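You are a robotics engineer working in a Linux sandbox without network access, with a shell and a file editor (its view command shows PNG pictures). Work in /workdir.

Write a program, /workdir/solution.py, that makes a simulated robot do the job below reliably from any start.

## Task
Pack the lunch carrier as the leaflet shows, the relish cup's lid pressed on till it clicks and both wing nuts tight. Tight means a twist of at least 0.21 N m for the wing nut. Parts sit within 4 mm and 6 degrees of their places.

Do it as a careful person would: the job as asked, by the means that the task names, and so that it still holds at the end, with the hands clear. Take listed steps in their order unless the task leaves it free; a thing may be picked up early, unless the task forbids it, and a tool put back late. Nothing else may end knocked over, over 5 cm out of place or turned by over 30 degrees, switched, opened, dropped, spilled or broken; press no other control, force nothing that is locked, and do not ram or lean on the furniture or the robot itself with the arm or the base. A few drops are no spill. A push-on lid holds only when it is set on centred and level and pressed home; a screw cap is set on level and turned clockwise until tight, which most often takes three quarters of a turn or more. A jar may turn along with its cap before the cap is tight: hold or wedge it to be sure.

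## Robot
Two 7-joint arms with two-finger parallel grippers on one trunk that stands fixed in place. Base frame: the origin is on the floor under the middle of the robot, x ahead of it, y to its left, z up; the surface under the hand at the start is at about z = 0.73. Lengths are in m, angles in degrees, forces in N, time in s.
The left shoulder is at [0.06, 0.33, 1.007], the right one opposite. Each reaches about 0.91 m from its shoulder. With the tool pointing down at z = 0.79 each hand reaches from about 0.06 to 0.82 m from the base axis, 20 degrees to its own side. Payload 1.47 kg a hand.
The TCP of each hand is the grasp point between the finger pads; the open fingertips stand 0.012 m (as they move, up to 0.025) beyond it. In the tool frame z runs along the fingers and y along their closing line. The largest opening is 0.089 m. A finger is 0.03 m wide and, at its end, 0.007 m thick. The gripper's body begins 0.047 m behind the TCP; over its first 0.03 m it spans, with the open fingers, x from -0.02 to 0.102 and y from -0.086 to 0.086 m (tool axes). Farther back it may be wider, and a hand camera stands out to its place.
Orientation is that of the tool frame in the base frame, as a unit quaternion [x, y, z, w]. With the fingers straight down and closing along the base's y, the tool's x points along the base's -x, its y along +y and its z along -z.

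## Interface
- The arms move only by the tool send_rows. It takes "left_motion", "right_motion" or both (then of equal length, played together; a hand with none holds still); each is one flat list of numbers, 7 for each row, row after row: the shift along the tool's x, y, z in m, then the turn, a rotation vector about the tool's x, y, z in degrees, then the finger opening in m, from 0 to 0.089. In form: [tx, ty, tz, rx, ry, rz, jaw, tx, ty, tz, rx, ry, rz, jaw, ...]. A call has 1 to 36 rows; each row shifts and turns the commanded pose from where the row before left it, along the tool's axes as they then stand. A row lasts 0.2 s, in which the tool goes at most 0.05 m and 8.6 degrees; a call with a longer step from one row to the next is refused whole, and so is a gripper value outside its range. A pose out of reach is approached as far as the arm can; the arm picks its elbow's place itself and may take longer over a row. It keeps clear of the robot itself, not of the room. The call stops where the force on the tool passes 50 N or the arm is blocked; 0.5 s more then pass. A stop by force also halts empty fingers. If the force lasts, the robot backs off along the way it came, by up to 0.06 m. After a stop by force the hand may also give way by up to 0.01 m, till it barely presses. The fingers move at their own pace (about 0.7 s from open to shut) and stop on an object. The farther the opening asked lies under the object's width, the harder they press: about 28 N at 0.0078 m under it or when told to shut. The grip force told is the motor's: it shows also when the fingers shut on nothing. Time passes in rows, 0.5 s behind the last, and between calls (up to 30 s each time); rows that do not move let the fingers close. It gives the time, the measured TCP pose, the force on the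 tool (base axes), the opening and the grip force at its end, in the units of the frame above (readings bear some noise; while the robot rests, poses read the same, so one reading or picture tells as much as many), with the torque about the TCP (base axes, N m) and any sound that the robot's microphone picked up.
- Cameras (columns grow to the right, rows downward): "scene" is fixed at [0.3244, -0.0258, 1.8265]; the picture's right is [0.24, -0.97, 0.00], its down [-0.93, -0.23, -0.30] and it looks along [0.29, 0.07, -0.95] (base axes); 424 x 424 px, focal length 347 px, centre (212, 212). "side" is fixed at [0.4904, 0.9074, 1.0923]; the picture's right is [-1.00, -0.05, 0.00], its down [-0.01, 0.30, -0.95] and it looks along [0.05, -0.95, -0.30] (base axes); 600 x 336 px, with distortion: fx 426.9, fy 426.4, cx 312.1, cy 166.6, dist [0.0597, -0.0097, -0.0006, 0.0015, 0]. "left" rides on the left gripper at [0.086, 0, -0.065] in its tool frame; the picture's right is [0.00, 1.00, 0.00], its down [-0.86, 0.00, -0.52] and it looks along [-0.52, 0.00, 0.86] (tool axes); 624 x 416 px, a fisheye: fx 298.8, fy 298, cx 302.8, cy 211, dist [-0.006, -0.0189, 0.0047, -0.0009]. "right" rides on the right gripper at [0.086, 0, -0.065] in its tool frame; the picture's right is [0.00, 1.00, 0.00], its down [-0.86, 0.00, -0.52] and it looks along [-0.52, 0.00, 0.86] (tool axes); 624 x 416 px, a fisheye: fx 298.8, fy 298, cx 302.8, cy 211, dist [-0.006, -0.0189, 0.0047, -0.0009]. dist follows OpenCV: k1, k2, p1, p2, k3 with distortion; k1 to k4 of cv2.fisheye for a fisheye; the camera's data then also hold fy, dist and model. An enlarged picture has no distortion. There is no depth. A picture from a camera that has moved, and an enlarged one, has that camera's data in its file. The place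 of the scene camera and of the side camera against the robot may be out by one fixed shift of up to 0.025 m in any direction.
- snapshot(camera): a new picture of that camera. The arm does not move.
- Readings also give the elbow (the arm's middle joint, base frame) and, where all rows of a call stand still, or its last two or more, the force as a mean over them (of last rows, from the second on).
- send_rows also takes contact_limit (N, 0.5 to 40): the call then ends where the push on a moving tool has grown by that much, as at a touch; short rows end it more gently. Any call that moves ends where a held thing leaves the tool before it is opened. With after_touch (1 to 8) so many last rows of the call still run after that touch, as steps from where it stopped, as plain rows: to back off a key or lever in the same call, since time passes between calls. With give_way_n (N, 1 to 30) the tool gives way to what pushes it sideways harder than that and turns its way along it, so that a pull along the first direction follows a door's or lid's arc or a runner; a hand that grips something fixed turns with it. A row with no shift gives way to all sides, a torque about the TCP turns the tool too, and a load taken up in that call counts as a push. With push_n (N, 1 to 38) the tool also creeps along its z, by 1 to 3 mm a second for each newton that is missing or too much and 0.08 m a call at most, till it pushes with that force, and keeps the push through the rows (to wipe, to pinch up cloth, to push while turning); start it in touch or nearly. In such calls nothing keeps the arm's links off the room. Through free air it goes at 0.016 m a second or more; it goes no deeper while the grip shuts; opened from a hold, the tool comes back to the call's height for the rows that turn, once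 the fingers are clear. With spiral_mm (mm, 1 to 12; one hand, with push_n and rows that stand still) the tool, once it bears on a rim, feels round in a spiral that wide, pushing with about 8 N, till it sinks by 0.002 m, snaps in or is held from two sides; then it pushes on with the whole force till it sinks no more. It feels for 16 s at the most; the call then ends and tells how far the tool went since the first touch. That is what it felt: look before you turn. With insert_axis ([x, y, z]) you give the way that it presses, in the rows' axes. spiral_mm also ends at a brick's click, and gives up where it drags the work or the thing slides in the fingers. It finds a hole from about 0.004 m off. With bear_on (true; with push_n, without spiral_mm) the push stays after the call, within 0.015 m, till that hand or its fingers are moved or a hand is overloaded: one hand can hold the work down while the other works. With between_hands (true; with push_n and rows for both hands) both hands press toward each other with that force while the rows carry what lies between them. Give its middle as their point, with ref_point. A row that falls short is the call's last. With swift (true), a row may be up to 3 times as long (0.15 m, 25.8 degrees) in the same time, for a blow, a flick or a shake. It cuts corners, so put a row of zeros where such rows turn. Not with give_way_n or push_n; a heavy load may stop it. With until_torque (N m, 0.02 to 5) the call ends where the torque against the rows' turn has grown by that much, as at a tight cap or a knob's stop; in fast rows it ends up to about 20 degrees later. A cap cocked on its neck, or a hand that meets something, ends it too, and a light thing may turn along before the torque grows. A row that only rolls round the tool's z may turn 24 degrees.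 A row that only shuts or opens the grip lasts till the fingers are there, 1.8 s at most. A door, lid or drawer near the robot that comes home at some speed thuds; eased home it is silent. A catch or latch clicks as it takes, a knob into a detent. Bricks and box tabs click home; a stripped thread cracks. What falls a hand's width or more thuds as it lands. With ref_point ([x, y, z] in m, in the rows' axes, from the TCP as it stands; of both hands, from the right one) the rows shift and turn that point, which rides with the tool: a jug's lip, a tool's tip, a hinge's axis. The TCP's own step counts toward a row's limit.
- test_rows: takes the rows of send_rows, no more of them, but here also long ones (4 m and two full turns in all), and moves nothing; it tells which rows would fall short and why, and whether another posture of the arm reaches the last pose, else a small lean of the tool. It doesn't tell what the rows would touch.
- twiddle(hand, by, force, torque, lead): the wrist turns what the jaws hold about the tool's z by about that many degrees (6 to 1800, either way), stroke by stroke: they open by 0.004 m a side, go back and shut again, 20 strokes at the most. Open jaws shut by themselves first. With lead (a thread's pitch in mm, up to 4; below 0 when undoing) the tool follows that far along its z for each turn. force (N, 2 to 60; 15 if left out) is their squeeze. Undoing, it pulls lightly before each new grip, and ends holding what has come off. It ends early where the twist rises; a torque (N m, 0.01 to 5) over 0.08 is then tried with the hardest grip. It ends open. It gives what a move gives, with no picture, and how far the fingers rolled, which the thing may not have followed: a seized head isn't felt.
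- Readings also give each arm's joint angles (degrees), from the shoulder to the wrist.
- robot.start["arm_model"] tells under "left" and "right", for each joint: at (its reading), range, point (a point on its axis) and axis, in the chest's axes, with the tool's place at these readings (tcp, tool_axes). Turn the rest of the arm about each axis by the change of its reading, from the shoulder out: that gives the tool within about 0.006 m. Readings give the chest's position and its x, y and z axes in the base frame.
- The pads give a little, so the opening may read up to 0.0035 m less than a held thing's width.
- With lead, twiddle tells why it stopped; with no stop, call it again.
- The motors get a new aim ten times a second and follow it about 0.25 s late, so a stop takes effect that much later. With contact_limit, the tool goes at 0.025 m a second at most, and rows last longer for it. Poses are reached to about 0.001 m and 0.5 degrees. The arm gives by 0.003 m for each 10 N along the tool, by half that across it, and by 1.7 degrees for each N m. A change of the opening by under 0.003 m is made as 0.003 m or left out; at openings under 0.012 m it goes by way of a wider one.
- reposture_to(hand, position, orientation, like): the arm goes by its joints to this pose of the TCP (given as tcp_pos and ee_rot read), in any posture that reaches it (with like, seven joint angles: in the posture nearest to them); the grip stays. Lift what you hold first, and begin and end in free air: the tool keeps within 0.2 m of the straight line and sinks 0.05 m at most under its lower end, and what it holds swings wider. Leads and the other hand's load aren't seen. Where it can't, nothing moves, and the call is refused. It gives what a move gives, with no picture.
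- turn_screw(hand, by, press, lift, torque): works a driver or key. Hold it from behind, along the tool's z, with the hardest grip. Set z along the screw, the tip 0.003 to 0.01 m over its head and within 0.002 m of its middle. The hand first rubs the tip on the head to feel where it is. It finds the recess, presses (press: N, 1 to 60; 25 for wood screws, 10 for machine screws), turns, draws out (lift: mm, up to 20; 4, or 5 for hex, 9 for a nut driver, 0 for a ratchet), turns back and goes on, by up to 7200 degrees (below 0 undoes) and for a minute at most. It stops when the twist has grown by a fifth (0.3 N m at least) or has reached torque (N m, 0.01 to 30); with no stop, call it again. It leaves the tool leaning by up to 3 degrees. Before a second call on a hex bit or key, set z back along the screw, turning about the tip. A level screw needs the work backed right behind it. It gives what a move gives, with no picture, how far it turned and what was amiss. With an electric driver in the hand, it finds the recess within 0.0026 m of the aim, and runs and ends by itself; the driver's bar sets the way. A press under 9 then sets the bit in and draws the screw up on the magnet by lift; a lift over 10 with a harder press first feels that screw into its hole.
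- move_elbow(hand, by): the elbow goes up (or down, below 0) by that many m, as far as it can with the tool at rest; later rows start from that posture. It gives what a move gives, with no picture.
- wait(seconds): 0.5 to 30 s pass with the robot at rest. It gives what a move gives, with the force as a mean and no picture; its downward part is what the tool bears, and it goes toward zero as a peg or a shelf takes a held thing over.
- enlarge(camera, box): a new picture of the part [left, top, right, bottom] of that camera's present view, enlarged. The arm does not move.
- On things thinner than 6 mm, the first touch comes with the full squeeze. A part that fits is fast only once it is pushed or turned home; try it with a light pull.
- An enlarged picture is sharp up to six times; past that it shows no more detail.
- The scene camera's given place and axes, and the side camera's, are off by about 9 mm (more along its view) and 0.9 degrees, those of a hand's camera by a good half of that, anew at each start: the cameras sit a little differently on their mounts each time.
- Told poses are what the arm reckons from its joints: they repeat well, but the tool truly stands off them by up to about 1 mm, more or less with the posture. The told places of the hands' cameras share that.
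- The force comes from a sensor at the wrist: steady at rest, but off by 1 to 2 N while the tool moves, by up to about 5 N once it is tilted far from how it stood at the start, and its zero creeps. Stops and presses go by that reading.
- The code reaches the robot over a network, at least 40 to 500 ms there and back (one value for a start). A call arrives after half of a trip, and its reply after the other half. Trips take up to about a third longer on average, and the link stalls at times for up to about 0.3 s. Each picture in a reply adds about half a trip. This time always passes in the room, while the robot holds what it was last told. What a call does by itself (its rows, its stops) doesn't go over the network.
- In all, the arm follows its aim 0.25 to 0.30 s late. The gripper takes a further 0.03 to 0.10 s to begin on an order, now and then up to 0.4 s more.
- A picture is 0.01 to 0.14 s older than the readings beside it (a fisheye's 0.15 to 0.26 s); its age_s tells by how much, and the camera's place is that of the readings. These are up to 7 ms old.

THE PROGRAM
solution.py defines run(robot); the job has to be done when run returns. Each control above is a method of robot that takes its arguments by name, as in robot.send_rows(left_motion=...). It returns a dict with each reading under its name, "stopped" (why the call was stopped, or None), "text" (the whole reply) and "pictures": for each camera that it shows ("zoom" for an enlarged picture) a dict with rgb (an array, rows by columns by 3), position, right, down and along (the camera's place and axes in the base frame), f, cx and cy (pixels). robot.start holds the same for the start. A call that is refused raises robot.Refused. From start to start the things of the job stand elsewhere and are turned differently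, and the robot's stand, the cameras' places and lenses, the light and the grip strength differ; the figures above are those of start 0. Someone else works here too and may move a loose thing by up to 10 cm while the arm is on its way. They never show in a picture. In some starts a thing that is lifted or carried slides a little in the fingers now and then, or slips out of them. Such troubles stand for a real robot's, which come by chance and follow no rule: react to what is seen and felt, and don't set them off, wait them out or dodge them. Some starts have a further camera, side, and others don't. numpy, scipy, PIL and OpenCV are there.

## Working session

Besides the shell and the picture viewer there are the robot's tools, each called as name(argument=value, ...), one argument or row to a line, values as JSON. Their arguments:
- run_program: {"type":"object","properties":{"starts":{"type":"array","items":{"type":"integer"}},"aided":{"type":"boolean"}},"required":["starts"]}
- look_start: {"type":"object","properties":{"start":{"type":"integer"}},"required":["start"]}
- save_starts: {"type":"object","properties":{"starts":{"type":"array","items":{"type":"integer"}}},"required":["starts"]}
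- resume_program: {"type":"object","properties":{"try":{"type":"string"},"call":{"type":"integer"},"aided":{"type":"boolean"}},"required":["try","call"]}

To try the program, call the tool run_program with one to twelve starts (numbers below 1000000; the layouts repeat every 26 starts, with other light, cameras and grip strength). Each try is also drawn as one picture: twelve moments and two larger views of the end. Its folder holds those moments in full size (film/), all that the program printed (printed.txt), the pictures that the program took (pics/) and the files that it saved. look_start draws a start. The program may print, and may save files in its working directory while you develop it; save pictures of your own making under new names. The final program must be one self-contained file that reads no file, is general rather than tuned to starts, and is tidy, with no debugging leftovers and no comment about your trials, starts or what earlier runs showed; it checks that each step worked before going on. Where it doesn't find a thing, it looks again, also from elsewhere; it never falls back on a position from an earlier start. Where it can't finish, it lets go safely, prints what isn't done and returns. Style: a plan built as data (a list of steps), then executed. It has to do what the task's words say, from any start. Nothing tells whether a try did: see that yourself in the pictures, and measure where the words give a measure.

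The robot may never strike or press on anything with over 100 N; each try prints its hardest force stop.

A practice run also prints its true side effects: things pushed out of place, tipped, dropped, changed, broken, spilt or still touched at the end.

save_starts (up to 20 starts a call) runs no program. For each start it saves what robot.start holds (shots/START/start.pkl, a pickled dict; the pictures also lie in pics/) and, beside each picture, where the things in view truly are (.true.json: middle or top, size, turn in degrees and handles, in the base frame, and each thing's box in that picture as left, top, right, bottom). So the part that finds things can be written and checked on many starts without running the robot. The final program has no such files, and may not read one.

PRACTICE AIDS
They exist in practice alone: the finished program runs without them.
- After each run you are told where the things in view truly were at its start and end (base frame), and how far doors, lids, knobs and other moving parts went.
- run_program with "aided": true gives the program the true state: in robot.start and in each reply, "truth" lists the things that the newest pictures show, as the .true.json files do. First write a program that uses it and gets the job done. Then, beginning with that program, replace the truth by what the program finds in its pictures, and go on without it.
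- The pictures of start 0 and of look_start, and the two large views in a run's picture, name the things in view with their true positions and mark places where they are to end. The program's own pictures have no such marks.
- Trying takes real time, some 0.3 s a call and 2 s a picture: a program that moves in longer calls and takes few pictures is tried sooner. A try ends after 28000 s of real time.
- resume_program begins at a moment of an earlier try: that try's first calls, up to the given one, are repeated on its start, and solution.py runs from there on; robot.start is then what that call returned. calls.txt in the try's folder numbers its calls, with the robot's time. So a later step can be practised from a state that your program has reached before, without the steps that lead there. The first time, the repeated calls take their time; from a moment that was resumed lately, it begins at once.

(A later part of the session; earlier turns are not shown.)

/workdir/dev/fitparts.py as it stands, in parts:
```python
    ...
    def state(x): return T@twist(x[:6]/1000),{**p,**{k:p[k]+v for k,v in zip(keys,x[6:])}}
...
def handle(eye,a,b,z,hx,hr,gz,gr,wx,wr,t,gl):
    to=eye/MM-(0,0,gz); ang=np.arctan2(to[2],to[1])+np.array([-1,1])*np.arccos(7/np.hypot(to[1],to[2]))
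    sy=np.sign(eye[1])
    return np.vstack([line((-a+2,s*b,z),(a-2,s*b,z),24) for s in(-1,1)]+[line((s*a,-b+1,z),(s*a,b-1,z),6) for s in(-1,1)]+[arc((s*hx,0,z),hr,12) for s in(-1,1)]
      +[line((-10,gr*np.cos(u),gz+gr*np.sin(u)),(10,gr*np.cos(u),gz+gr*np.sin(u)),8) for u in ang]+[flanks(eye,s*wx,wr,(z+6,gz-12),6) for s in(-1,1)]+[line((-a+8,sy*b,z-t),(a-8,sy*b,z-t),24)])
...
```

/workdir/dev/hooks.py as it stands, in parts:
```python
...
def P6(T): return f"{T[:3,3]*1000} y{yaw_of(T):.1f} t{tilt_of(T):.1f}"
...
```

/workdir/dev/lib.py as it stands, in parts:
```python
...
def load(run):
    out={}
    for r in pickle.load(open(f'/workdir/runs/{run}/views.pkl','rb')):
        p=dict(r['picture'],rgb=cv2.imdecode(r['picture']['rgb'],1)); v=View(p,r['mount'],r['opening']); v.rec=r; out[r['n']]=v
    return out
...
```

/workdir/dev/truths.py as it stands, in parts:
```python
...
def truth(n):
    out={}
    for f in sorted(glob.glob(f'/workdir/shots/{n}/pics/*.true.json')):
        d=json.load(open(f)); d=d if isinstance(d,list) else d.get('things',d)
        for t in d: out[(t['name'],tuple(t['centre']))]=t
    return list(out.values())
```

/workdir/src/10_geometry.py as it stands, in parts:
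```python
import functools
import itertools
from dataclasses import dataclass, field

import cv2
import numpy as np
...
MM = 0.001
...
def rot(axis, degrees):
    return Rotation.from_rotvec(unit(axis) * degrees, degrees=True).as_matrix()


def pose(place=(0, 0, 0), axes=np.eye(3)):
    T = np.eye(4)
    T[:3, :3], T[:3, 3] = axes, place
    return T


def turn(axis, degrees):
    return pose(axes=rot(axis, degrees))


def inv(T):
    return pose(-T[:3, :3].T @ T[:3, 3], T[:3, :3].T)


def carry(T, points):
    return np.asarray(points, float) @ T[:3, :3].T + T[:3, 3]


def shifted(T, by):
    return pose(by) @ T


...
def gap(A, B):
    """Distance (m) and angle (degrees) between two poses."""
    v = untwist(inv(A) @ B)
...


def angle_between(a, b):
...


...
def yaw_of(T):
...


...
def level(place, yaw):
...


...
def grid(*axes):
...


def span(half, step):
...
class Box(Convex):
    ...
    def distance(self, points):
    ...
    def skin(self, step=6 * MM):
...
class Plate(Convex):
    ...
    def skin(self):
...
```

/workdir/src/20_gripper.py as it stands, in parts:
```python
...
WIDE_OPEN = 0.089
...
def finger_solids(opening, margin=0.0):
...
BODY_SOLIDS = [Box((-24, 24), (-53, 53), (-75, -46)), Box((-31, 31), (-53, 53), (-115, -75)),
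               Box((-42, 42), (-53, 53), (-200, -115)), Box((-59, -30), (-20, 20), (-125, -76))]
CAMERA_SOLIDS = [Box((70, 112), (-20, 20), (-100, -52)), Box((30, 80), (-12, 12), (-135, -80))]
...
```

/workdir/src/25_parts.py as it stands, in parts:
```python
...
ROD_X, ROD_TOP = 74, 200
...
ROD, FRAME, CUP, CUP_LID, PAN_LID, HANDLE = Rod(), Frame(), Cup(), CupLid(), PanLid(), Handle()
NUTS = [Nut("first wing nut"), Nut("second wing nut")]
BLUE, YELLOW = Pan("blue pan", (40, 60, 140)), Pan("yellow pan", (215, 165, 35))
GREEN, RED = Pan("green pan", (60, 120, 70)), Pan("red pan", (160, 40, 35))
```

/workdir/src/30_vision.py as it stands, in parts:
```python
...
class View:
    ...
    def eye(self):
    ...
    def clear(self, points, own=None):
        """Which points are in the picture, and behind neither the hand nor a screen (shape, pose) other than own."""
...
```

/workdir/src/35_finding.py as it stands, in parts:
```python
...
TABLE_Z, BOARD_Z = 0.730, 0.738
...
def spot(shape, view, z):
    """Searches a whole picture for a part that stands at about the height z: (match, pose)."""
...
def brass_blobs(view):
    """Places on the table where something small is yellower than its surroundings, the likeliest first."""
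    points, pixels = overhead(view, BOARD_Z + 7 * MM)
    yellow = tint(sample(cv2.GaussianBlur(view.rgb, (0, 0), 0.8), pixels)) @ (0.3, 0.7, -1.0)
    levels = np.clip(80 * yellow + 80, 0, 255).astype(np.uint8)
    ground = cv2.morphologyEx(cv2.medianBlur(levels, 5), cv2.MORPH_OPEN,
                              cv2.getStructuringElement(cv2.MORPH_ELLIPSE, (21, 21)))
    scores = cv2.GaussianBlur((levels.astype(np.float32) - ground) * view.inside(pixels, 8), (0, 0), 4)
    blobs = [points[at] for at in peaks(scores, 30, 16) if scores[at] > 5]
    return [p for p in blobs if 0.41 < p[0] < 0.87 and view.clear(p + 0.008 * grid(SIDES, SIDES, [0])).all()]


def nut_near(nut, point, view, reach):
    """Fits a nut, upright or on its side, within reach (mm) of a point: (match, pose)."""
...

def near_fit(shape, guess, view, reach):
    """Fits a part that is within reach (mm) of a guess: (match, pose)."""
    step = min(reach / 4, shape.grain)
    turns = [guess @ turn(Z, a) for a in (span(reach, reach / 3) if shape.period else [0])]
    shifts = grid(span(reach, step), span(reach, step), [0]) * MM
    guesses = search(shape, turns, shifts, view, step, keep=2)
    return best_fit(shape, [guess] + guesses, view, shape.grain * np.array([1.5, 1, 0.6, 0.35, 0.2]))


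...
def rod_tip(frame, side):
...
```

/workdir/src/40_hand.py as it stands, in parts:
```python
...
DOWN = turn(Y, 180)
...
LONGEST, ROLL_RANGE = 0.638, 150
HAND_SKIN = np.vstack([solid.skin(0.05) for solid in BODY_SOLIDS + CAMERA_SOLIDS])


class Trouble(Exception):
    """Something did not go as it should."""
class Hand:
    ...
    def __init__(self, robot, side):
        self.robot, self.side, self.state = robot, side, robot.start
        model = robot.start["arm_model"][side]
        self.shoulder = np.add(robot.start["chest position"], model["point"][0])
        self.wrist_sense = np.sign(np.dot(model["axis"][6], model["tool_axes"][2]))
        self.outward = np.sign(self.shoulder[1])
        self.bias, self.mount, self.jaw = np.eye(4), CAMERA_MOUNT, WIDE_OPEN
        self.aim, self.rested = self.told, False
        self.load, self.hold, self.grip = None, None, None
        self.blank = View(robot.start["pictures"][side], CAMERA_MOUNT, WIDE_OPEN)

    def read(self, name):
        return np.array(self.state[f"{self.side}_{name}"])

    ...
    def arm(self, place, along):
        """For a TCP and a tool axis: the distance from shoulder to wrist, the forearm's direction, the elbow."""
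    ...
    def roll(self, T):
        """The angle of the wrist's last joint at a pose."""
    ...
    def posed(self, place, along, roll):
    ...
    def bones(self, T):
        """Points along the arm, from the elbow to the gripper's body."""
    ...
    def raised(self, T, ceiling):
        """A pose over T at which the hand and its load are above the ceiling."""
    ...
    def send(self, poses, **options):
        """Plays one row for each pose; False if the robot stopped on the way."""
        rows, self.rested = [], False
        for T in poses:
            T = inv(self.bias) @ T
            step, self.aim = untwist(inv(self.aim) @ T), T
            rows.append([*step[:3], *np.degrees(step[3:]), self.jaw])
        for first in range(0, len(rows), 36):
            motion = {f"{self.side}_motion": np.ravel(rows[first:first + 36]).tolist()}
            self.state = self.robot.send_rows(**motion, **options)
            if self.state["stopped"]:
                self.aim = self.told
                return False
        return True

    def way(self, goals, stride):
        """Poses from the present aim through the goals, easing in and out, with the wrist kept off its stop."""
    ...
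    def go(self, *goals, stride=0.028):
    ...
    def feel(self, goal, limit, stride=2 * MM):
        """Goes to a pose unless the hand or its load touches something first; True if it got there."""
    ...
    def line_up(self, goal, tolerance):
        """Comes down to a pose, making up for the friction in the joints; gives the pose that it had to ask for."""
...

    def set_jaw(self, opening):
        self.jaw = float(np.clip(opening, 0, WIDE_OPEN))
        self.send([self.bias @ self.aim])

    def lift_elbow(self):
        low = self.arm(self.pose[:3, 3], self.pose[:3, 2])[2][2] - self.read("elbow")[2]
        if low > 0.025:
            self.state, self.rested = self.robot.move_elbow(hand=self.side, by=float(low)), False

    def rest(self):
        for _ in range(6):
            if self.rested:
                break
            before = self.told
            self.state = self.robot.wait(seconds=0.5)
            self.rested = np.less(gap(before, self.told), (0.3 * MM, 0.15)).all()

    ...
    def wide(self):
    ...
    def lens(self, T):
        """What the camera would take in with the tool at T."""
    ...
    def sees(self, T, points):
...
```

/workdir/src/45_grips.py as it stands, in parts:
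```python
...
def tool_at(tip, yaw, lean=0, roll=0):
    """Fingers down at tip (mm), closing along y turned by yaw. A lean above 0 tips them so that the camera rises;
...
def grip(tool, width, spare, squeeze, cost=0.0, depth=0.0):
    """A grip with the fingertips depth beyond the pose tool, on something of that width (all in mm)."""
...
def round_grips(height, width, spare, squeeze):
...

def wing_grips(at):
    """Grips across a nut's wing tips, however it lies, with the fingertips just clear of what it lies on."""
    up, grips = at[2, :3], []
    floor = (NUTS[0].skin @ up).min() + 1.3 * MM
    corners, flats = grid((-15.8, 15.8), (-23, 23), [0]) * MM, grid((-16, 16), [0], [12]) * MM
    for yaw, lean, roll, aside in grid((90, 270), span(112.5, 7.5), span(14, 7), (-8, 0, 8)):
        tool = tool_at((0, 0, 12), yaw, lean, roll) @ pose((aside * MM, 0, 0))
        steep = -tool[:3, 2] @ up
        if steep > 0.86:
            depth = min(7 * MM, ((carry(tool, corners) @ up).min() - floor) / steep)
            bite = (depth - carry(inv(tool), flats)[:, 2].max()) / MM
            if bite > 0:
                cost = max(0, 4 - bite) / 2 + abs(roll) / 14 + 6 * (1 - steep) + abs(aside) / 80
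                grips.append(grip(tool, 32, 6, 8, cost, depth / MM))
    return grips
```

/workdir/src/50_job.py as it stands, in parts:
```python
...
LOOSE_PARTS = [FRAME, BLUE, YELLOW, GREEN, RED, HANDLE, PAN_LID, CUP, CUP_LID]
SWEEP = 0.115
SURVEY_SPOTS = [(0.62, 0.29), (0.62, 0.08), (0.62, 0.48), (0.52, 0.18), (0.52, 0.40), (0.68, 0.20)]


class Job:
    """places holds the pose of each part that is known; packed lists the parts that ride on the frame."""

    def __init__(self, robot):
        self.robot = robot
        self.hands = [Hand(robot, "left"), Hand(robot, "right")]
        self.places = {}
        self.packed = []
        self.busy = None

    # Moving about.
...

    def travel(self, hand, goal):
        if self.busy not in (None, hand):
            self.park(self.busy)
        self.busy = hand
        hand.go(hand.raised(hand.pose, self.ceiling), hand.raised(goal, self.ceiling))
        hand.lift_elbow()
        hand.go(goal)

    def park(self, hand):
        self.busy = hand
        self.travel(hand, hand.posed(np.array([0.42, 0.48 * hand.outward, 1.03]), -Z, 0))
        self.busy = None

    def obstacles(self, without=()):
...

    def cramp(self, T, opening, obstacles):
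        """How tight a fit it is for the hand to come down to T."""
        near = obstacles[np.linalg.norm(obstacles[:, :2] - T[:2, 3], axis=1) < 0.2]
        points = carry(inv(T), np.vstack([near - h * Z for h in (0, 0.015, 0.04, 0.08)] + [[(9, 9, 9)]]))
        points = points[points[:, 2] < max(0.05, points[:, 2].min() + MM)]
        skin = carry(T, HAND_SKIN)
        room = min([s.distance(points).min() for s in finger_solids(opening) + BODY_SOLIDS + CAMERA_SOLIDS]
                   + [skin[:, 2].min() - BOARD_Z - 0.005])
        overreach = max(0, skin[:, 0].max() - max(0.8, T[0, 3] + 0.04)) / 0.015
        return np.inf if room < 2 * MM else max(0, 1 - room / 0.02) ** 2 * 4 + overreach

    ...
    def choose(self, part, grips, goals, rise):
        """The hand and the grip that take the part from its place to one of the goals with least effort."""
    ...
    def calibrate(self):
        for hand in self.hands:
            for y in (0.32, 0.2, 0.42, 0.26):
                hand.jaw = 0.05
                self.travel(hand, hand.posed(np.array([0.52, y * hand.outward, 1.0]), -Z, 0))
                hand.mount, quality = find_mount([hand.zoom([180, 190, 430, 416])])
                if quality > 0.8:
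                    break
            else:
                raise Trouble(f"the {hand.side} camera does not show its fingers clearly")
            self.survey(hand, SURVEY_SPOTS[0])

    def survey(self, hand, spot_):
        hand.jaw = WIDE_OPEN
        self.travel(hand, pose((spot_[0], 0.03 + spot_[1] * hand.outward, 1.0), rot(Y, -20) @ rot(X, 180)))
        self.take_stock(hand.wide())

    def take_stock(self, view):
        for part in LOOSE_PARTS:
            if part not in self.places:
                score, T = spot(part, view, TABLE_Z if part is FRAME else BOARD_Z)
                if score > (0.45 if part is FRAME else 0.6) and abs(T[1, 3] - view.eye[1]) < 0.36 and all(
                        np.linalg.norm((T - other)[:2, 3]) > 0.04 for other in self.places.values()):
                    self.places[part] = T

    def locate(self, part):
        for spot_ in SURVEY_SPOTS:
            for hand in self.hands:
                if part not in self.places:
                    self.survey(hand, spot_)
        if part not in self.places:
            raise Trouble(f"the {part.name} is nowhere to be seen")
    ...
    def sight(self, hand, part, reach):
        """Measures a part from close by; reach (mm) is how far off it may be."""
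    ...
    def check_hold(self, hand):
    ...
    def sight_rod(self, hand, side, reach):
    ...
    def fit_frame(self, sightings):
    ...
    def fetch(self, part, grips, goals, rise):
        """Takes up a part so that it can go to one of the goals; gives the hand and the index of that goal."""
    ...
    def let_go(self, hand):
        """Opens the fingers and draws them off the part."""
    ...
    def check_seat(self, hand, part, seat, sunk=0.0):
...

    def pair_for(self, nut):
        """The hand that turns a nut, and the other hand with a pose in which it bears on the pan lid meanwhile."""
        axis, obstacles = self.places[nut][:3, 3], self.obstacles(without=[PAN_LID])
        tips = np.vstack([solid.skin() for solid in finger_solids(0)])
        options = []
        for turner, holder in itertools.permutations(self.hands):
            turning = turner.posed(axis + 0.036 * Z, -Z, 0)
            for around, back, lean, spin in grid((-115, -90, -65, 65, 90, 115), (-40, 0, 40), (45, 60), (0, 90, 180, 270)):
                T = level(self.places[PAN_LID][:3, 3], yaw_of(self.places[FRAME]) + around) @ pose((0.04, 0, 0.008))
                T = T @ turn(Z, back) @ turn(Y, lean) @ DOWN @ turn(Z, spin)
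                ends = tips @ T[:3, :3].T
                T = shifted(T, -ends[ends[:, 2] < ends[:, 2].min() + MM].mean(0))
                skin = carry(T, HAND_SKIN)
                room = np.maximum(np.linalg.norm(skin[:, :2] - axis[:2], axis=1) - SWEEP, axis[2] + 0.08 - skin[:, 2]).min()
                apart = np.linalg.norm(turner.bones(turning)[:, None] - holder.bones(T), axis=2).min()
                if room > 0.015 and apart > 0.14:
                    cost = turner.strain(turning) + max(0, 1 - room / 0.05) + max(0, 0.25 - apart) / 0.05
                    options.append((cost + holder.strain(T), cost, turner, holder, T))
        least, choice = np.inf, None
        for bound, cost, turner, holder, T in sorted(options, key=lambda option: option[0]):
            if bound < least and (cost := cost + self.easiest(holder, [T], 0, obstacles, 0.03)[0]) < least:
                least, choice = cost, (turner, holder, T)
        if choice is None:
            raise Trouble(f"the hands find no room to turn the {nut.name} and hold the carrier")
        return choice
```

```bash
cd /workdir && head -16 runs/023_start6/printed.txt | cut -c1-190
```

```text
[488 912s] sight first wing nut [602.  -61.2 919. ] y133.0 t0.5 q0.78
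[494 920s] lined [0.1 0.1 0.5] asked [0. 0. 0.]
[495 921s] shut r [601.9 -61.  954.5] y132.9 t179.7 lag [ 0.2  0.1 -0.9] F [0.1 0.1 0.8] M [-0.1   0.05  0.01] jaw 3.9 23.7
[496 922s] down [-0.1 -0.2 -3. ] r [601.9 -61.1 954.5] y132.9 t179.7 lag [ 0.3  0.3 -3.9] F [-1.7 -1.   6. ] M [-0.11  0.14  0.  ] jaw 3.9 24.2
[497 923s] down [-1.1 -1.1 -6. ] r [601.9 -61.1 954.4] y133.0 t179.6 lag [ 0.2  1.5 -6.8] F [-2.2 -0.7  9.3] M [-0.11  0.17  0.  ] jaw 3.9 23.7
[498 924s] down [-2.4 -1.7 -9. ] r [601.7 -61.2 954.4] y133.0 t179.3 lag [-0.1  2.7 -9.8] F [ 0.7  0.8 12.5] M [0.02 0.2  0.01] jaw 3.9 24.0
[499 925s] down [ -2.1  -1.6 -12. ] r [601.8 -61.2 954.4] y133.0 t179.2 lag [ -0.1   2.6 -12.8] F [-1.7 -1.5 16.7] M [-0.03  0.21  0.01] jaw 3.9 23.9
[500 926s] down [ -3.1  -2.7 -15. ] r [601.4 -61.3 954.4] y133.0 t179.1 lag [  0.1   3.6 -15.8] F [-0.6  0.3 19.9] M [-0.04  0.16 -0.02] jaw 3.9 24.0
[501 926s] down [ -3.6  -2.8 -18. ] r [601.5 -61.3 954.4] y133.0 t179.0 lag [ -0.1   4.1 -18.8] F [-2.2 -0.6 24. ] M [-0.07  0.19 -0.01] jaw 3.9 24.4
[502 927s] down [ -4.9  -3.4 -18.5] r [601.6 -61.6 954.3] y133.0 t178.7 lag [ -0.8   5.3 -19.3] F [ 0.1 -0.1 23. ] M [-0.03  0.08  0.02] jaw 3.9 23.8
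[503 928s] down [ -5.   -3.8 -19.7] r [601.5 -61.6 954.3] y133.0 t178.6 lag [ -0.6   5.6 -20.4] F [ 0.1  0.2 24. ] M [-0.08  0.15  0.01] jaw 3.9 23.8
[504 929s] 8 -0.7 r [601.5 -61.6 954.3] y125.6 t178.5 lag [  0.3   5.7 -20.4] F [-0.2  0.  24. ] M [-0.2   0.02  0.16] jaw 3.9 24.3
[505 930s] 16 -1.0 r [601.4 -61.9 954.2] y117.9 t178.4 lag [  0.9   5.6 -20.3] F [ 2.5  1.7 22.9] M [-0.17  0.03  0.19] jaw 4.4 23.5
[506 931s] 24 -0.7 r [601.3 -61.6 954.2] y109.6 t178.5 lag [  1.9   4.7 -20.3] F [-1.   0.7 23.8] M [-0.27  0.06  0.25] jaw 4.4 24.3
[507 931s] [([592.0, 13.0, 830.0], -83.0, 0)] [([601.0, -61.0, 929.0], -70.0, 0)]
[508 933s] 32 -0.8 r [601.1 -61.6 954.2] y101.7 t178.6 lag [  2.5   4.6 -20.3] F [ 0.  -0.1 23.6] M [-0.24  0.04  0.29] jaw 4.4 23.6
```

```bash
cd /workdir && python - <<'EOF'
import re
def sub(f,a,b,n=1):
    s=open(f).read(); assert a in s,(f,a); open(f,'w').write(s.replace(a,b,n))
sub('src/10_geometry.py','''import itertools
from dataclasses import dataclass, field
''','''import itertools
import re
from dataclasses import dataclass
''')
sub('src/35_finding.py','''    turns = [guess @ turn(Z, a) for a in (span(reach, reach / 3) if shape.period else [0])]
''','''    turns = [pose(guess[:3, 3], rot(Z, a) @ guess[:3, :3]) for a in (span(reach, reach / 3) if shape.period else [0])]
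''')
sub('src/35_finding.py','''def near_fit(''','''def spot_nut(nut, view):
    """Searches a whole picture for a nut that is not behind one of its screens: (match, pose)."""
    best = 0, None
    for blob in brass_blobs(view)[:5]:
        if best[0] < 0.6:
            best = max(best, nut_near(nut, blob, view, 8), key=lambda fit: fit[0])
    return best


def near_fit(''')
sub('src/35_finding.py',"view.clear(p + 0.008 * grid(SIDES, SIDES, [0])).all()]","view.clear(p + 0.004 * grid(span(1, 1), span(1, 1), [0])).all()]")
sub('src/40_hand.py','''HAND_SKIN = np.vstack([solid.skin(0.05) for solid in BODY_SOLIDS + CAMERA_SOLIDS])
''','''HAND_SKIN = np.vstack([solid.skin(0.03) for solid in BODY_SOLIDS + CAMERA_SOLIDS])
''')
sub('src/40_hand.py','''        self.load, self.hold, self.grip = None, None, None
''','''        self.load, self.hold, self.grip = None, None, None
        self.heard = []
''')
sub('src/40_hand.py','''    def read(self, name):
''','''    def order(self, control, **arguments):
        self.state = control(**arguments)
        self.heard += re.findall("heard: (.*)", self.state["text"])

    def read(self, name):
''')
sub('src/40_hand.py',"self.state = self.robot.send_rows(**motion, **options)","self.order(self.robot.send_rows, **motion, **options)")
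sub('src/40_hand.py',"            self.state, self.rested = self.robot.move_elbow(hand=self.side, by=float(low)), False\n","            self.order(self.robot.move_elbow, hand=self.side, by=float(low))\n            self.rested = False\n")
sub('src/40_hand.py',"self.state = self.robot.wait(seconds=0.5)","self.order(self.robot.wait, seconds=0.5)")
sub('src/40_hand.py','''    def set_jaw(self, opening):''','''    def bear_on(self, surface, force, until=lambda: False):
        """Comes down on what is at about that pose and presses it with a force, pushing it to neither side."""
        self.rest()
        zero = self.read("force")
        if self.feel(shifted(surface, -0.006 * Z), 3, stride=1 * MM):
            raise Trouble(f"the {self.side} hand finds nothing to press on")
        for _ in range(30):
            felt = self.read("force") - zero
            if felt[2] > force or until():
                return
            if self.pose[2, 3] < surface[2, 3] - 0.008:
                break
            self.send([shifted(self.bias @ self.aim, np.r_[0.5 * felt[:2], -2] * MM)])
        raise Trouble(f"what the {self.side} hand presses on gives way")

    def roll_by(self, degrees, step, **options):
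        """Turns the fingers about their own axis, clockwise if they point down."""
        start = self.bias @ self.aim
        angles = np.linspace(0, degrees, 1 + int(np.ceil(abs(degrees) / step)))[1:]
        return self.send([start @ turn(Z, a) for a in angles], **options)

    def set_jaw(self, opening):''')
sub('src/45_grips.py','''def wing_grips(at):''','''def face_grips(at):
    """Grips on the flat of an upright nut's wings."""
    return [grip(tool_at((0, 0, 10.5), yaw), 3.8, 6, 4) for yaw in (0, 180)]


def fingertip_presses(height):
    return lambda at: [grip(tool_at((0, 0, height), yaw), 0, 0, 0) for yaw in range(0, 360, 20)]


def leaning_presses():
    """Tool poses in which the shut fingers lean in from the side and touch the pan lid beside its knob."""
    tips = finger_solids(0)[0].skin()
    tips = np.vstack([tips, tips * (1, -1, 1)])
    poses = []
    for around, out, aside, lean, spin in grid(range(0, 360, 20), (32, 42), (-30, 0, 30), (35, 48), (0, 90, 180, 270)):
        T = turn(Z, around) @ pose((out * MM, 0, 8 * MM)) @ turn(Z, aside) @ turn(Y, lean) @ DOWN @ turn(Z, spin)
        ends = tips @ T[:3, :3].T
        poses.append(shifted(T, -ends[ends[:, 2] < ends[:, 2].min() + MM].mean(0)))
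    return poses


def wing_grips(at):''')
s=open('src/50_job.py').read()
i=s.index('    def pair_for(self, nut):')
s=s[:i]+'''    def press_home(self, lid):
        """Presses on the middle of a lid till it is heard to click."""
        hand, g = self.choose(lid, fingertip_presses(11.1), [self.places[lid]], 0.03)

        def tool(rise):
            return level(self.places[lid][:3, 3] + rise * Z, yaw_of(self.places[lid])) @ g.at

        def clicked():
            return any(word in sound for sound in hand.heard for word in ("snap", "click"))

        hand.jaw, hand.heard = 0, []
        self.travel(hand, tool(0.04))
        self.sight(hand, lid, 4)
        hand.line_up(tool(0.005), 1 * MM)
        hand.bear_on(tool(0), 40, until=clicked)
        hand.go(tool(0.04), stride=8 * MM)
        self.packed.remove(lid)
        if not clicked():
            raise Trouble(f"the {lid.name} does not click")
        self.check_seat(hand, lid, self.places[lid])
        self.fastened.append(lid)

    def two_views(self, hand, point, near):
        """Two poses close to the pose near from which the camera sees a point from different sides."""
        obstacles, around, options = self.obstacles(), point + 0.005 * grid(SIDES, SIDES, (-1, 1)), []
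        for shift in grid(span(0.03, 0.015), span(0.03, 0.015), (0, 0.015)):
            T = shifted(near, shift)
            if hand.sees(T, around).all():
                effort = hand.strain(T) + self.cramp(T, hand.grip.opening, obstacles)
                options.append((T, hand.lens(T).eye - point, effort))
        pairs = [(a[2] + b[2] + 60 / (1 + angle_between(a[1], b[1])), a[0], b[0])
                 for a, b in itertools.combinations(options, 2)]
        effort, *poses = min(pairs, key=lambda pair: pair[0], default=[np.inf])
        if not np.isfinite(effort):
            raise Trouble(f"the {hand.side} hand finds no place to look from")
        return poses

    def start_nut(self, nut):
        """Sets a nut on a free rod, so deep that the thread keeps it."""
        taken = [np.sign(carry(inv(self.places[FRAME]), self.places[n][:3, 3])[0]) for n in NUTS if n in self.packed]
        seats = [level(np.array([side * ROD_X, 0, ROD_TOP - NUT_ENTRY]) * MM, yaw)
                 for side in SIDES if side not in taken for yaw in range(0, 360, 15)]

        def tool(rise):
            return shifted(self.places[FRAME] @ seats[k], rise * Z) @ inv(hand.hold)

        hand, k = self.fetch(nut, wing_grips, [self.places[FRAME] @ seat for seat in seats], 0.03)
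        side, sightings = np.sign(seats[k][0, 3]), []
        self.travel(hand, hand.raised(tool(0.03), self.ceiling))
        for T in self.two_views(hand, rod_tip(self.places[FRAME], side)[:3, 3], tool(0.025)):
            if not (hand.feel(shifted(T, 0.01 * Z), 6, stride=5 * MM) and hand.feel(T, 6, stride=5 * MM)):
                raise Trouble(f"the {hand.side} hand met something beside the rod")
            sightings.append(self.sight_rod(hand, side, 5))
        self.fit_frame(sightings)
        hand.go(tool(0.025), stride=8 * MM)
        self.check_hold(hand)
        asked = hand.line_up(tool(0.009), 0.4 * MM)
        hand.feel(shifted(asked, -0.011 * Z), 3, stride=1 * MM)
        if (hand.pose - tool(0))[2, 3] > 2 * MM:
            raise Trouble(f"the {nut.name} does not go on the rod")
        self.let_go(hand)
        self.check_seat(hand, nut, self.places[FRAME] @ seats[k])

    def wing_poses(self, hand, nut):
        """The poses in which a hand holds a nut on its rod with room to turn it, the most room first."""
        at = level(self.places[nut][:3, 3], yaw_of(self.places[nut]))
        poses = [at @ g.at for g in face_grips(at)]
        return sorted([T for T in poses if -LAST_ROLL <= hand.roll(T) < LAST_ROLL - FINAL_TURN], key=hand.roll)

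    def take_wings(self, hand, nut, like):
        """From just over a nut on its rod, measures it and closes the fingers on its wings."""
        at = self.sight(hand, nut, 5)
        at = level(at[:3, 3], yaw_of(at))
        T = min([at @ g.at for g in face_grips(at)], key=lambda T: gap(T, like)[1])
        asked = hand.line_up(shifted(T, 0.011 * Z), 0.6 * MM)
        if not hand.feel(shifted(asked, -0.011 * Z), 5):
            raise Trouble(f"the fingers met something on their way round the {nut.name}")
        hand.set_jaw(0)
        if not 2 * MM < hand.read("opening") < 7 * MM:
            raise Trouble(f"the fingers do not lie on the wings of the {nut.name}")
        return inv(hand.pose) @ at

    def leave_wings(self, hand, nut, hold):
        self.places[nut] = hand.pose @ hold
        hand.set_jaw(WING_OPENING)
        hand.go(shifted(hand.pose, 0.02 * Z), stride=8 * MM)

    def run_down(self, nut):
        """Spins a nut down, half a turn at a time, till it meets the handle."""
        hand = min(self.hands, key=lambda h: h.strain(h.posed(self.places[nut][:3, 3] + 0.055 * Z, -Z, 0)))
        hand.jaw = WING_OPENING
        self.travel(hand, shifted(self.wing_poses(hand, nut)[0], 0.02 * Z))
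        for _ in range(24):
            hold = self.take_wings(hand, nut, hand.pose)
            free = hand.roll_by(min(180, LAST_ROLL - hand.roll(hand.pose)), 10, until_torque=0.13)
            self.leave_wings(hand, nut, hold)
            if not free and (inv(self.places[HANDLE]) @ self.places[nut])[2, 3] < 37.5 * MM:
                self.snug.append(nut)
                return
            hand.roll_by(hand.roll(self.wing_poses(hand, nut)[0]) - hand.roll(hand.pose), 20)
        raise Trouble(f"the {nut.name} does not come down on the handle")

    def pair_for(self, nut):
        """The hand that turns a nut and its pose; the other hand and a pose in which it bears on the pan lid."""
        lid = level(self.places[PAN_LID][:3, 3], yaw_of(self.places[FRAME]))
        presses, obstacles, options = [lid @ T for T in leaning_presses()], self.obstacles([PAN_LID]), []
        for turner, holder in itertools.permutations(self.hands):
            strains = [holder.strain(T) + holder.strain(backed_off(T)) for T in presses]
            for turning in self.wing_poses(turner, nut):
                options += [(turner.strain(turning) + strain / 2, turner, turning, holder, T)
                            for strain, T in zip(strains, presses)]
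        least, choice = np.inf, None
        for effort, turner, turning, holder, T in sorted(options, key=lambda option: option[0]):
            if effort < least:
                apart = np.linalg.norm(turner.bones(turning)[:, None] - holder.bones(T), axis=2).min()
                effort += max(0, 0.22 - apart) / 0.03 if apart > 0.14 else np.inf
            if effort < least:
                room = min(hands_apart(turning @ turn(Z, a), T) for a in (0, FINAL_TURN / 2, FINAL_TURN))
                effort += max(0, 0.05 - room) / 0.015 if room > 0.02 else np.inf
            if effort < least and (effort := effort + self.cramp(T, 0, obstacles, -T[:3, 2]) / 2) < least:
                least, choice = effort, (turner, turning, holder, T)
        if choice is None:
            raise Trouble(f"the hands find no room to turn the {nut.name} and hold the carrier")
        return choice

    def tighten(self, nut):
        """Turns a nut tight while the other hand holds the carrier down."""
        turner, turning, holder, press = self.pair_for(nut)
        turner.jaw, holder.jaw = WING_OPENING, 0
        self.travel(turner, shifted(turning, 0.02 * Z))
        self.sight(turner, nut, 5)
        self.move(holder, backed_off(press))
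        if not holder.feel(shifted(press, 0.006 * Z), 5, stride=5 * MM):
            raise Trouble(f"the {holder.side} hand met something over the pan lid")
        holder.bear_on(press, 14)
        turner.rest()
        zero, twists = turner.read("wrist_torque")[2], [0]
        hold = self.take_wings(turner, nut, turning)
        while sorted(twists)[-2:][0] < TIGHT and len(twists) * 5 < FINAL_TURN:
            turner.roll_by(5, 2.5)
            twists.append(turner.read("wrist_torque")[2] - zero)
        self.leave_wings(turner, nut, hold)
        holder.go(shifted(press, 0.008 * Z), backed_off(press), stride=8 * MM)
        self.park(holder)
        self.sight(turner, nut, 5)
        if sorted(twists)[-2] < TIGHT:
            self.snug.remove(nut)
            raise Trouble(f"the {nut.name} turns on without getting tight")
        self.fastened.append(nut)
'''
s=s.replace('SWEEP = 0.115\n','''NUT_ENTRY = 4.6  # mm that a nut slips over the rod's tip before its thread takes
WING_OPENING, LAST_ROLL, FINAL_TURN = 0.016, 140, 80
TIGHT = 0.32  # N m, with a margin for the wrist sensor
''')
s=s.replace('''        self.packed = []
        self.busy = None
''','''        self.packed, self.snug, self.fastened = [], [], []
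        self.out = []
''')
s=s.replace('''    def travel(self, hand, goal):
        if self.busy not in (None, hand):
            self.park(self.busy)
        self.busy = hand
        hand.go(hand.raised(hand.pose, self.ceiling), hand.raised(goal, self.ceiling))
        hand.lift_elbow()
        hand.go(goal)

    def park(self, hand):
        self.busy = hand
        self.travel(hand, hand.posed(np.array([0.42, 0.48 * hand.outward, 1.03]), -Z, 0))
        self.busy = None
''','''    def move(self, hand, goal):
        if hand not in self.out:
            self.out.append(hand)
        hand.go(hand.raised(hand.pose, self.ceiling), hand.raised(goal, self.ceiling))
        hand.lift_elbow()
        hand.go(goal)

    def travel(self, hand, goal):
        """Moves one hand, with the other out of the way."""
        for other in [h for h in self.out if h is not hand]:
            self.park(other)
        self.move(hand, goal)

    def park(self, hand):
        self.move(hand, hand.posed(np.array([0.42, 0.48 * hand.outward, 1.03]), -Z, 0))
        self.out.remove(hand)
''')
s=s.replace('''    def cramp(self, T, opening, obstacles):
        """How tight a fit it is for the hand to come down to T."""''','''    def cramp(self, T, opening, obstacles, back=Z):
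        """How tight a fit it is for the hand to come to T from the direction back."""''')
s=s.replace("near - h * Z for h","near - h * back for h")
s=s.replace('''            self.survey(hand, SURVEY_SPOTS[0])

    def survey(self, hand, spot_):
        hand.jaw = WIDE_OPEN
        self.travel(hand, pose((spot_[0], 0.03 + spot_[1] * hand.outward, 1.0), rot(Y, -20) @ rot(X, 180)))
        self.take_stock(hand.wide())

    def take_stock(self, view):
        for part in LOOSE_PARTS:
            if part not in self.places:
                score, T = spot(part, view, TABLE_Z if part is FRAME else BOARD_Z)
                if score > (0.45 if part is FRAME else 0.6) and abs(T[1, 3] - view.eye[1]) < 0.36 and all(
                        np.linalg.norm((T - other)[:2, 3]) > 0.04 for other in self.places.values()):
                    self.places[part] = T

    def locate(self, part):
        for spot_ in SURVEY_SPOTS:
            for hand in self.hands:
                if part not in self.places:
                    self.survey(hand, spot_)
''','''            self.survey(hand, SURVEY_SPOTS[0], LOOSE_PARTS)

    def survey(self, hand, where, parts):
        hand.jaw = WIDE_OPEN
        self.travel(hand, pose((where[0], 0.03 + where[1] * hand.outward, 1.0), rot(Y, -20) @ rot(X, 180)))
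        view = hand.wide()
        for part in [p for p in parts if p not in self.places]:
            view.screens = [(p, T) for p, T in self.places.items() if p in self.packed + NUTS]
            score, T = spot_nut(part, view) if part in NUTS else spot(part, view, TABLE_Z if part is FRAME else BOARD_Z)
            if score > (0.45 if part is FRAME else 0.55) and abs(T[1, 3] - view.eye[1]) < 0.36 and all(
                    np.linalg.norm((T - other)[:2, 3]) > 0.02 for other in self.places.values()):
                self.places[part] = T

    def locate(self, part):
        for where in SURVEY_SPOTS:
            for hand in sorted(self.hands, key=lambda h: h not in self.out):
                if part not in self.places:
                    self.survey(hand, where, NUTS if part in NUTS else LOOSE_PARTS)
''')
s=s.replace('''

class Job:''','''

def hands_apart(A, B):
    """The least distance between two grippers."""
    points = carry(inv(A) @ B, HAND_SKIN)
    return min(solid.distance(points).min() for solid in BODY_SOLIDS + CAMERA_SOLIDS)


def backed_off(T):
    return shifted(T, 0.006 * Z - 0.08 * T[:3, 2])


class Job:''',1)
open('src/50_job.py','w').write(s)
EOF
cat > src/60_plan.py <<'EOF'


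# ---------------------------------------------------------------- the plan

@dataclass
class Step:
    """action(job, part, *details) has worked once the part is in the job's list that outcome names."""

    text: str
    action: object
    part: Shape
    outcome: str = "packed"
    details: tuple = ()

    def done(self, job):
        return self.part in getattr(job, self.outcome)


PLAN = [
    Step("thread the blue pan on the rods", Job.thread_on, BLUE, details=(wall_grips, 6)),
    Step("thread the yellow pan on the rods", Job.thread_on, YELLOW, details=(wall_grips, 44)),
    Step("thread the green pan on the rods", Job.thread_on, GREEN, details=(wall_grips, 82)),
    Step("thread the red pan on the rods", Job.thread_on, RED, details=(wall_grips, 120)),
    Step("set the relish cup in the red pan", Job.set_on, CUP, details=(round_grips(8, 46, 4, 3), RED, 8)),
    Step("set the lid on the relish cup", Job.set_on, CUP_LID, details=(round_grips(3, 53, 4, 3), CUP, 16, 2)),
    Step("press the relish cup's lid home", Job.press_home, CUP_LID, "fastened"),
    Step("set the pan lid on the red pan", Job.set_on, PAN_LID, details=(round_grips(11, 24.8, 8, 10), RED, 36.5)),
    Step("thread the handle on the rods", Job.thread_on, HANDLE, details=(wood_grips, 154)),
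    Step("set the first wing nut on a rod", Job.start_nut, NUTS[0]),
    Step("spin the first wing nut down", Job.run_down, NUTS[0], "snug"),
    Step("set the second wing nut on the other rod", Job.start_nut, NUTS[1]),
    Step("spin the second wing nut down", Job.run_down, NUTS[1], "snug"),
    Step("tighten the first wing nut", Job.tighten, NUTS[0], "fastened"),
    Step("tighten the second wing nut", Job.tighten, NUTS[1], "fastened"),
]
EOF
cat > dev/plan.py <<'EOF'
exec(open('/workdir/dev/lib.py').read()); exec(open('/workdir/dev/truths.py').read())
class R: pass
def info(h,T):
    L,f,_=h.arm(T[:3,3],T[:3,2]); a=T[:3,2]
    return f"{h.side[0]} L{L*1000:.0f} b{angle_between(f,a):.0f} sw{angle_between(np.cross(f,a),np.cross(f,-Z)):.0f} r{h.roll(T):.0f} lean{angle_between(a,-Z):.0f} az{np.degrees(np.arctan2(a[1],a[0])):.0f} camz{T[2,0]:.1f} s{h.strain(T):.1f}"
def stacked(n):
    r=R(); r.start=pickle.load(open(f'/workdir/shots/{n}/start.pkl','rb')); job=Job(r)
    T=truth(n); f=[t for t in T if 'frame' in t['name']][0]; F=level((*f['centre'][:2],.73),f['yaw'])
    job.places={FRAME:F}|{p:F@pose(h*MM*Z) for p,h in ((BLUE,6),(YELLOW,44),(GREEN,82),(RED,120),(PAN_LID,156.5),(HANDLE,154))}
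    for nut,t in zip(NUTS,[t for t in T if 'nut' in t['name']]): job.places[nut]=level(t['centre'],t['yaw'])@turn(X,t['tilt'])@pose((0,0,-.0095))
    return job,F
if __name__=='__main__':
  rng=np.random.default_rng(int(sys.argv[1]))
  for n in range(26):
    job,F=stacked(n); t1=time.time(); out=f"{n:2d}"
    for nut,s in zip(NUTS,SIDES): job.places[nut]=level(rod_tip(F,s)[:3,3]-.0105*Z,rng.uniform(0,180))
    for nut in NUTS:
        try:
            a,A,b,T=job.pair_for(nut); ap=np.linalg.norm(a.bones(A)[:,None]-b.bones(T),axis=2).min()
            out+=f" | s{a.strain(A):.1f} {info(b,T)} c{job.cramp(T,0,job.obstacles([PAN_LID]),-T[:3,2]):.1f} ap{ap*1000:.0f} rm{min(hands_apart(A@turn(Z,x),T) for x in(0,40,80))*1000:.0f}"
        except Trouble as e: out+=' | NONE'
    print(out,round(time.time()-t1))
EOF
python dev/plan.py 0
```

```text
 0 | s0.0 r L585 b83 sw46 r-29 lean48 az114 camz0.0 s0.0 c2.2 ap202 rm20 | s0.0 l L410 b26 sw85 r-70 lean48 az-66 camz-0.7 s1.2 c1.4 ap194 rm65 4
 1 | s0.0 r L567 b62 sw55 r-17 lean48 az103 camz0.0 s0.0 c2.2 ap202 rm20 | s0.0 l L392 b52 sw65 r30 lean48 az-77 camz-0.0 s0.0 c2.2 ap202 rm58 4
 2 | s0.0 r L576 b72 sw51 r-22 lean48 az114 camz0.0 s0.0 c2.2 ap202 rm20 | s0.0 l L581 b94 sw39 r40 lean48 az-126 camz-0.0 s0.0 c2.2 ap202 rm56 5
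 3 | s0.0 l L499 b64 sw56 r28 lean48 az-102 camz-0.0 s0.0 c2.2 ap202 rm20 | s0.0 r L375 b41 sw74 r-27 lean48 az78 camz0.0 s0.5 c2.2 ap202 rm20 4
 4 | s0.3 r L514 b74 sw50 r-33 lean48 az105 camz0.0 s0.0 c2.2 ap202 rm60 | s0.0 l L415 b30 sw80 r-70 lean48 az-75 camz-0.7 s1.0 c1.4 ap194 rm64 5
 5 | s0.0 r L366 b30 sw85 r-26 lean48 az60 camz0.0 s1.0 c2.2 ap202 rm20 | s0.0 l L447 b33 sw77 r-18 lean48 az-0 camz0.0 s0.9 c2.1 ap172 rm33 4
 6 | s0.0 r L405 b29 sw83 r-22 lean48 az67 camz0.0 s1.0 c2.2 ap202 rm20 | s0.0 l L587 b81 sw47 r28 lean48 az-113 camz-0.0 s0.0 c2.2 ap202 rm57 4
 7 | s0.1 l L569 b79 sw48 r29 lean48 az-121 camz-0.0 s0.0 c2.2 ap202 rm20 | s0.8 r L424 b51 sw65 r64 lean48 az79 camz-0.7 s0.0 c1.2 ap181 rm49 4
 8 | s0.0 r L568 b81 sw47 r-31 lean48 az112 camz0.0 s0.0 c2.2 ap202 rm20 | s0.0 l L409 b27 sw86 r22 lean48 az-68 camz-0.0 s1.2 c2.2 ap202 rm20 5
 9 | s0.0 r L417 b38 sw74 r69 lean48 az75 camz-0.7 s0.6 c1.4 ap194 rm64 | s0.0 l L548 b72 sw51 r27 lean48 az-105 camz-0.0 s0.0 c2.2 ap202 rm20 4
10 | s0.0 r L364 b32 sw83 r-26 lean48 az60 camz0.0 s0.9 c2.2 ap202 rm37 | s0.0 l L460 b35 sw74 r-17 lean48 az-0 camz0.0 s0.8 c2.1 ap172 rm34 4
11 | NONE | NONE 4
12 | s0.0 r L583 b92 sw40 r-38 lean48 az128 camz0.0 s0.0 c2.1 ap192 rm38 | s0.7 r L378 b44 sw72 r-28 lean48 az78 camz0.0 s0.3 c2.2 ap188 rm50 4
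13 | s0.4 l L589 b87 sw44 r32 lean48 az-121 camz-0.0 s0.0 c2.2 ap188 rm45 | s0.5 l L405 b45 sw70 r26 lean48 az-81 camz-0.0 s0.2 c2.2 ap188 rm51 5
14 | NONE | NONE 4
15 | s0.0 r L446 b28 sw81 r-18 lean48 az69 camz0.0 s1.1 c2.2 ap202 rm20 | s0.1 l L594 b85 sw46 r29 lean48 az-111 camz-0.0 s0.0 c2.2 ap202 rm20 4
16 | s0.0 l L414 b29 sw83 r-22 lean48 az-0 camz0.0 s1.1 c2.1 ap172 rm35 | s0.0 r L382 b25 sw90 r-25 lean48 az60 camz0.0 s1.2 c2.2 ap202 rm20 4
17 | s0.2 r L421 b36 sw75 r69 lean48 az78 camz-0.7 s0.7 c1.5 ap168 rm37 | NONE 5
18 | s0.2 r L447 b57 sw61 r-29 lean48 az95 camz0.0 s0.0 c2.2 ap188 rm51 | s0.0 l L560 b86 sw43 r37 lean48 az-125 camz-0.0 s0.0 c2.2 ap202 rm56 5
19 | s0.0 l L540 b69 sw53 r-65 lean48 az-110 camz-0.7 s0.0 c1.4 ap194 rm64 | s0.1 r L340 b37 sw79 r-27 lean48 az70 camz0.0 s0.6 c2.2 ap202 rm59 5
20 | s0.3 r L383 b25 sw88 r67 lean48 az60 camz-0.7 s1.3 c1.4 ap194 rm67 | s0.0 l L414 b29 sw83 r-22 lean48 az-0 camz0.0 s1.1 c2.1 ap172 rm31 5
21 | s0.3 r L605 b87 sw45 r-28 lean48 az120 camz0.0 s0.1 c2.2 ap202 rm57 | s0.0 l L604 b87 sw45 r29 lean48 az-120 camz-0.0 s0.1 c2.2 ap202 rm20 5
22 | s0.1 r L399 b45 sw71 r-27 lean48 az84 camz0.0 s0.3 c2.2 ap202 rm57 | s0.0 l L474 b60 sw58 r-63 lean48 az-96 camz-0.7 s0.0 c1.4 ap194 rm66 5
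23 | s0.0 l L585 b96 sw37 r42 lean48 az-128 camz-0.0 s0.0 c2.6 ap205 rm20 | s0.3 r L444 b36 sw75 r-20 lean48 az82 camz0.0 s0.7 c2.2 ap188 rm44 5
24 | s0.0 l L513 b70 sw52 r30 lean48 az-102 camz-0.0 s0.0 c2.1 ap175 rm20 | s0.5 r L406 b28 sw85 r-22 lean48 az68 camz0.0 s1.1 c2.2 ap188 rm25 4
25 | s0.1 l L511 b75 sw49 r34 lean48 az-106 camz-0.0 s0.0 c2.2 ap202 rm20 | s0.0 r L409 b28 sw84 r-22 lean48 az74 camz0.0 s1.1 c2.2 ap202 rm56 5
```

```bash
cd /workdir && cat > /tmp/d.py <<'EOF'
__name__='x'; exec(open('/workdir/dev/plan.py').read())
for n in (11,14,17):
    job,F=stacked(n); print(n,P6(F))
    lid=level(job.places[PAN_LID][:3,3],yaw_of(F)); PR=[lid@T for T in leaning_presses()]
    for nut,s in zip(NUTS,SIDES): job.places[nut]=level(rod_tip(F,s)[:3,3]-.0105*Z,30)
    ob=job.obstacles([PAN_LID])
    for nut in NUTS:
        for a,b in itertools.permutations(job.hands):
            for A in job.wing_poses(a,nut):
                ok=[T for T in PR if np.isfinite(b.strain(T)+b.strain(backed_off(T)))]
                ap=[np.linalg.norm(a.bones(A)[:,None]-b.bones(T),axis=2).min() for T in ok]
                ok2=[T for T,x in zip(ok,ap) if x>.14]
                ok3=[T for T in ok2 if min(hands_apart(A@turn(Z,x),T) for x in(0,40,80))>.02]
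                ok4=[T for T in ok3 if np.isfinite(job.cramp(T,0,ob,-T[:3,2]))]
                print('  ',job.places[nut][:2,3]*1000,info(a,A),len(ok),len(ok2),len(ok3),len(ok4))
EOF
python /tmp/d.py
```

```text
11 [548. -26. 730.] y175.00 t0.0
   [621.72 -32.45] l L624 b81 sw0 r-63 lean0 az-150 camz-0.0 s0.6 277 67 30 11
   [621.72 -32.45] r L592 b74 sw0 r-2 lean0 az-150 camz-0.0 s0.0 242 97 51 14
   [474.28 -19.55] l L505 b65 sw0 r-70 lean0 az-150 camz-0.0 s0.0 277 104 0 0
   [474.28 -19.55] r L482 b63 sw0 r7 lean0 az-150 camz-0.0 s0.0 242 72 0 0
14 [540. -69. 730.] y3.00 t0.0
   [466.1  -72.87] l L533 b67 sw0 r-75 lean0 az-150 camz-0.0 s0.0 313 102 0 0
   [466.1  -72.87] r L449 b61 sw0 r2 lean0 az-150 camz-0.0 s0.0 215 86 0 0
   [613.9  -65.13] l L635 b84 sw0 r-66 lean0 az-150 camz-0.0 s0.9 313 86 39 16
   [613.9  -65.13] r L572 b71 sw0 r-4 lean0 az-150 camz-0.0 s0.0 215 74 35 8
17 [541.  61. 730.] y178.00 t0.0
   [614.95  58.42] l L576 b72 sw0 r-56 lean0 az-150 camz-0.0 s0.0 223 84 42 9
   [614.95  58.42] r L632 b83 sw0 r5 lean0 az-150 camz-0.0 s0.8 307 88 39 16
   [467.05  63.58] l L454 b62 sw0 r-63 lean0 az-150 camz-0.0 s0.0 223 86 0 0
   [467.05  63.58] r L527 b66 sw0 r14 lean0 az-150 camz-0.0 s0.0 307 103 0 0
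```

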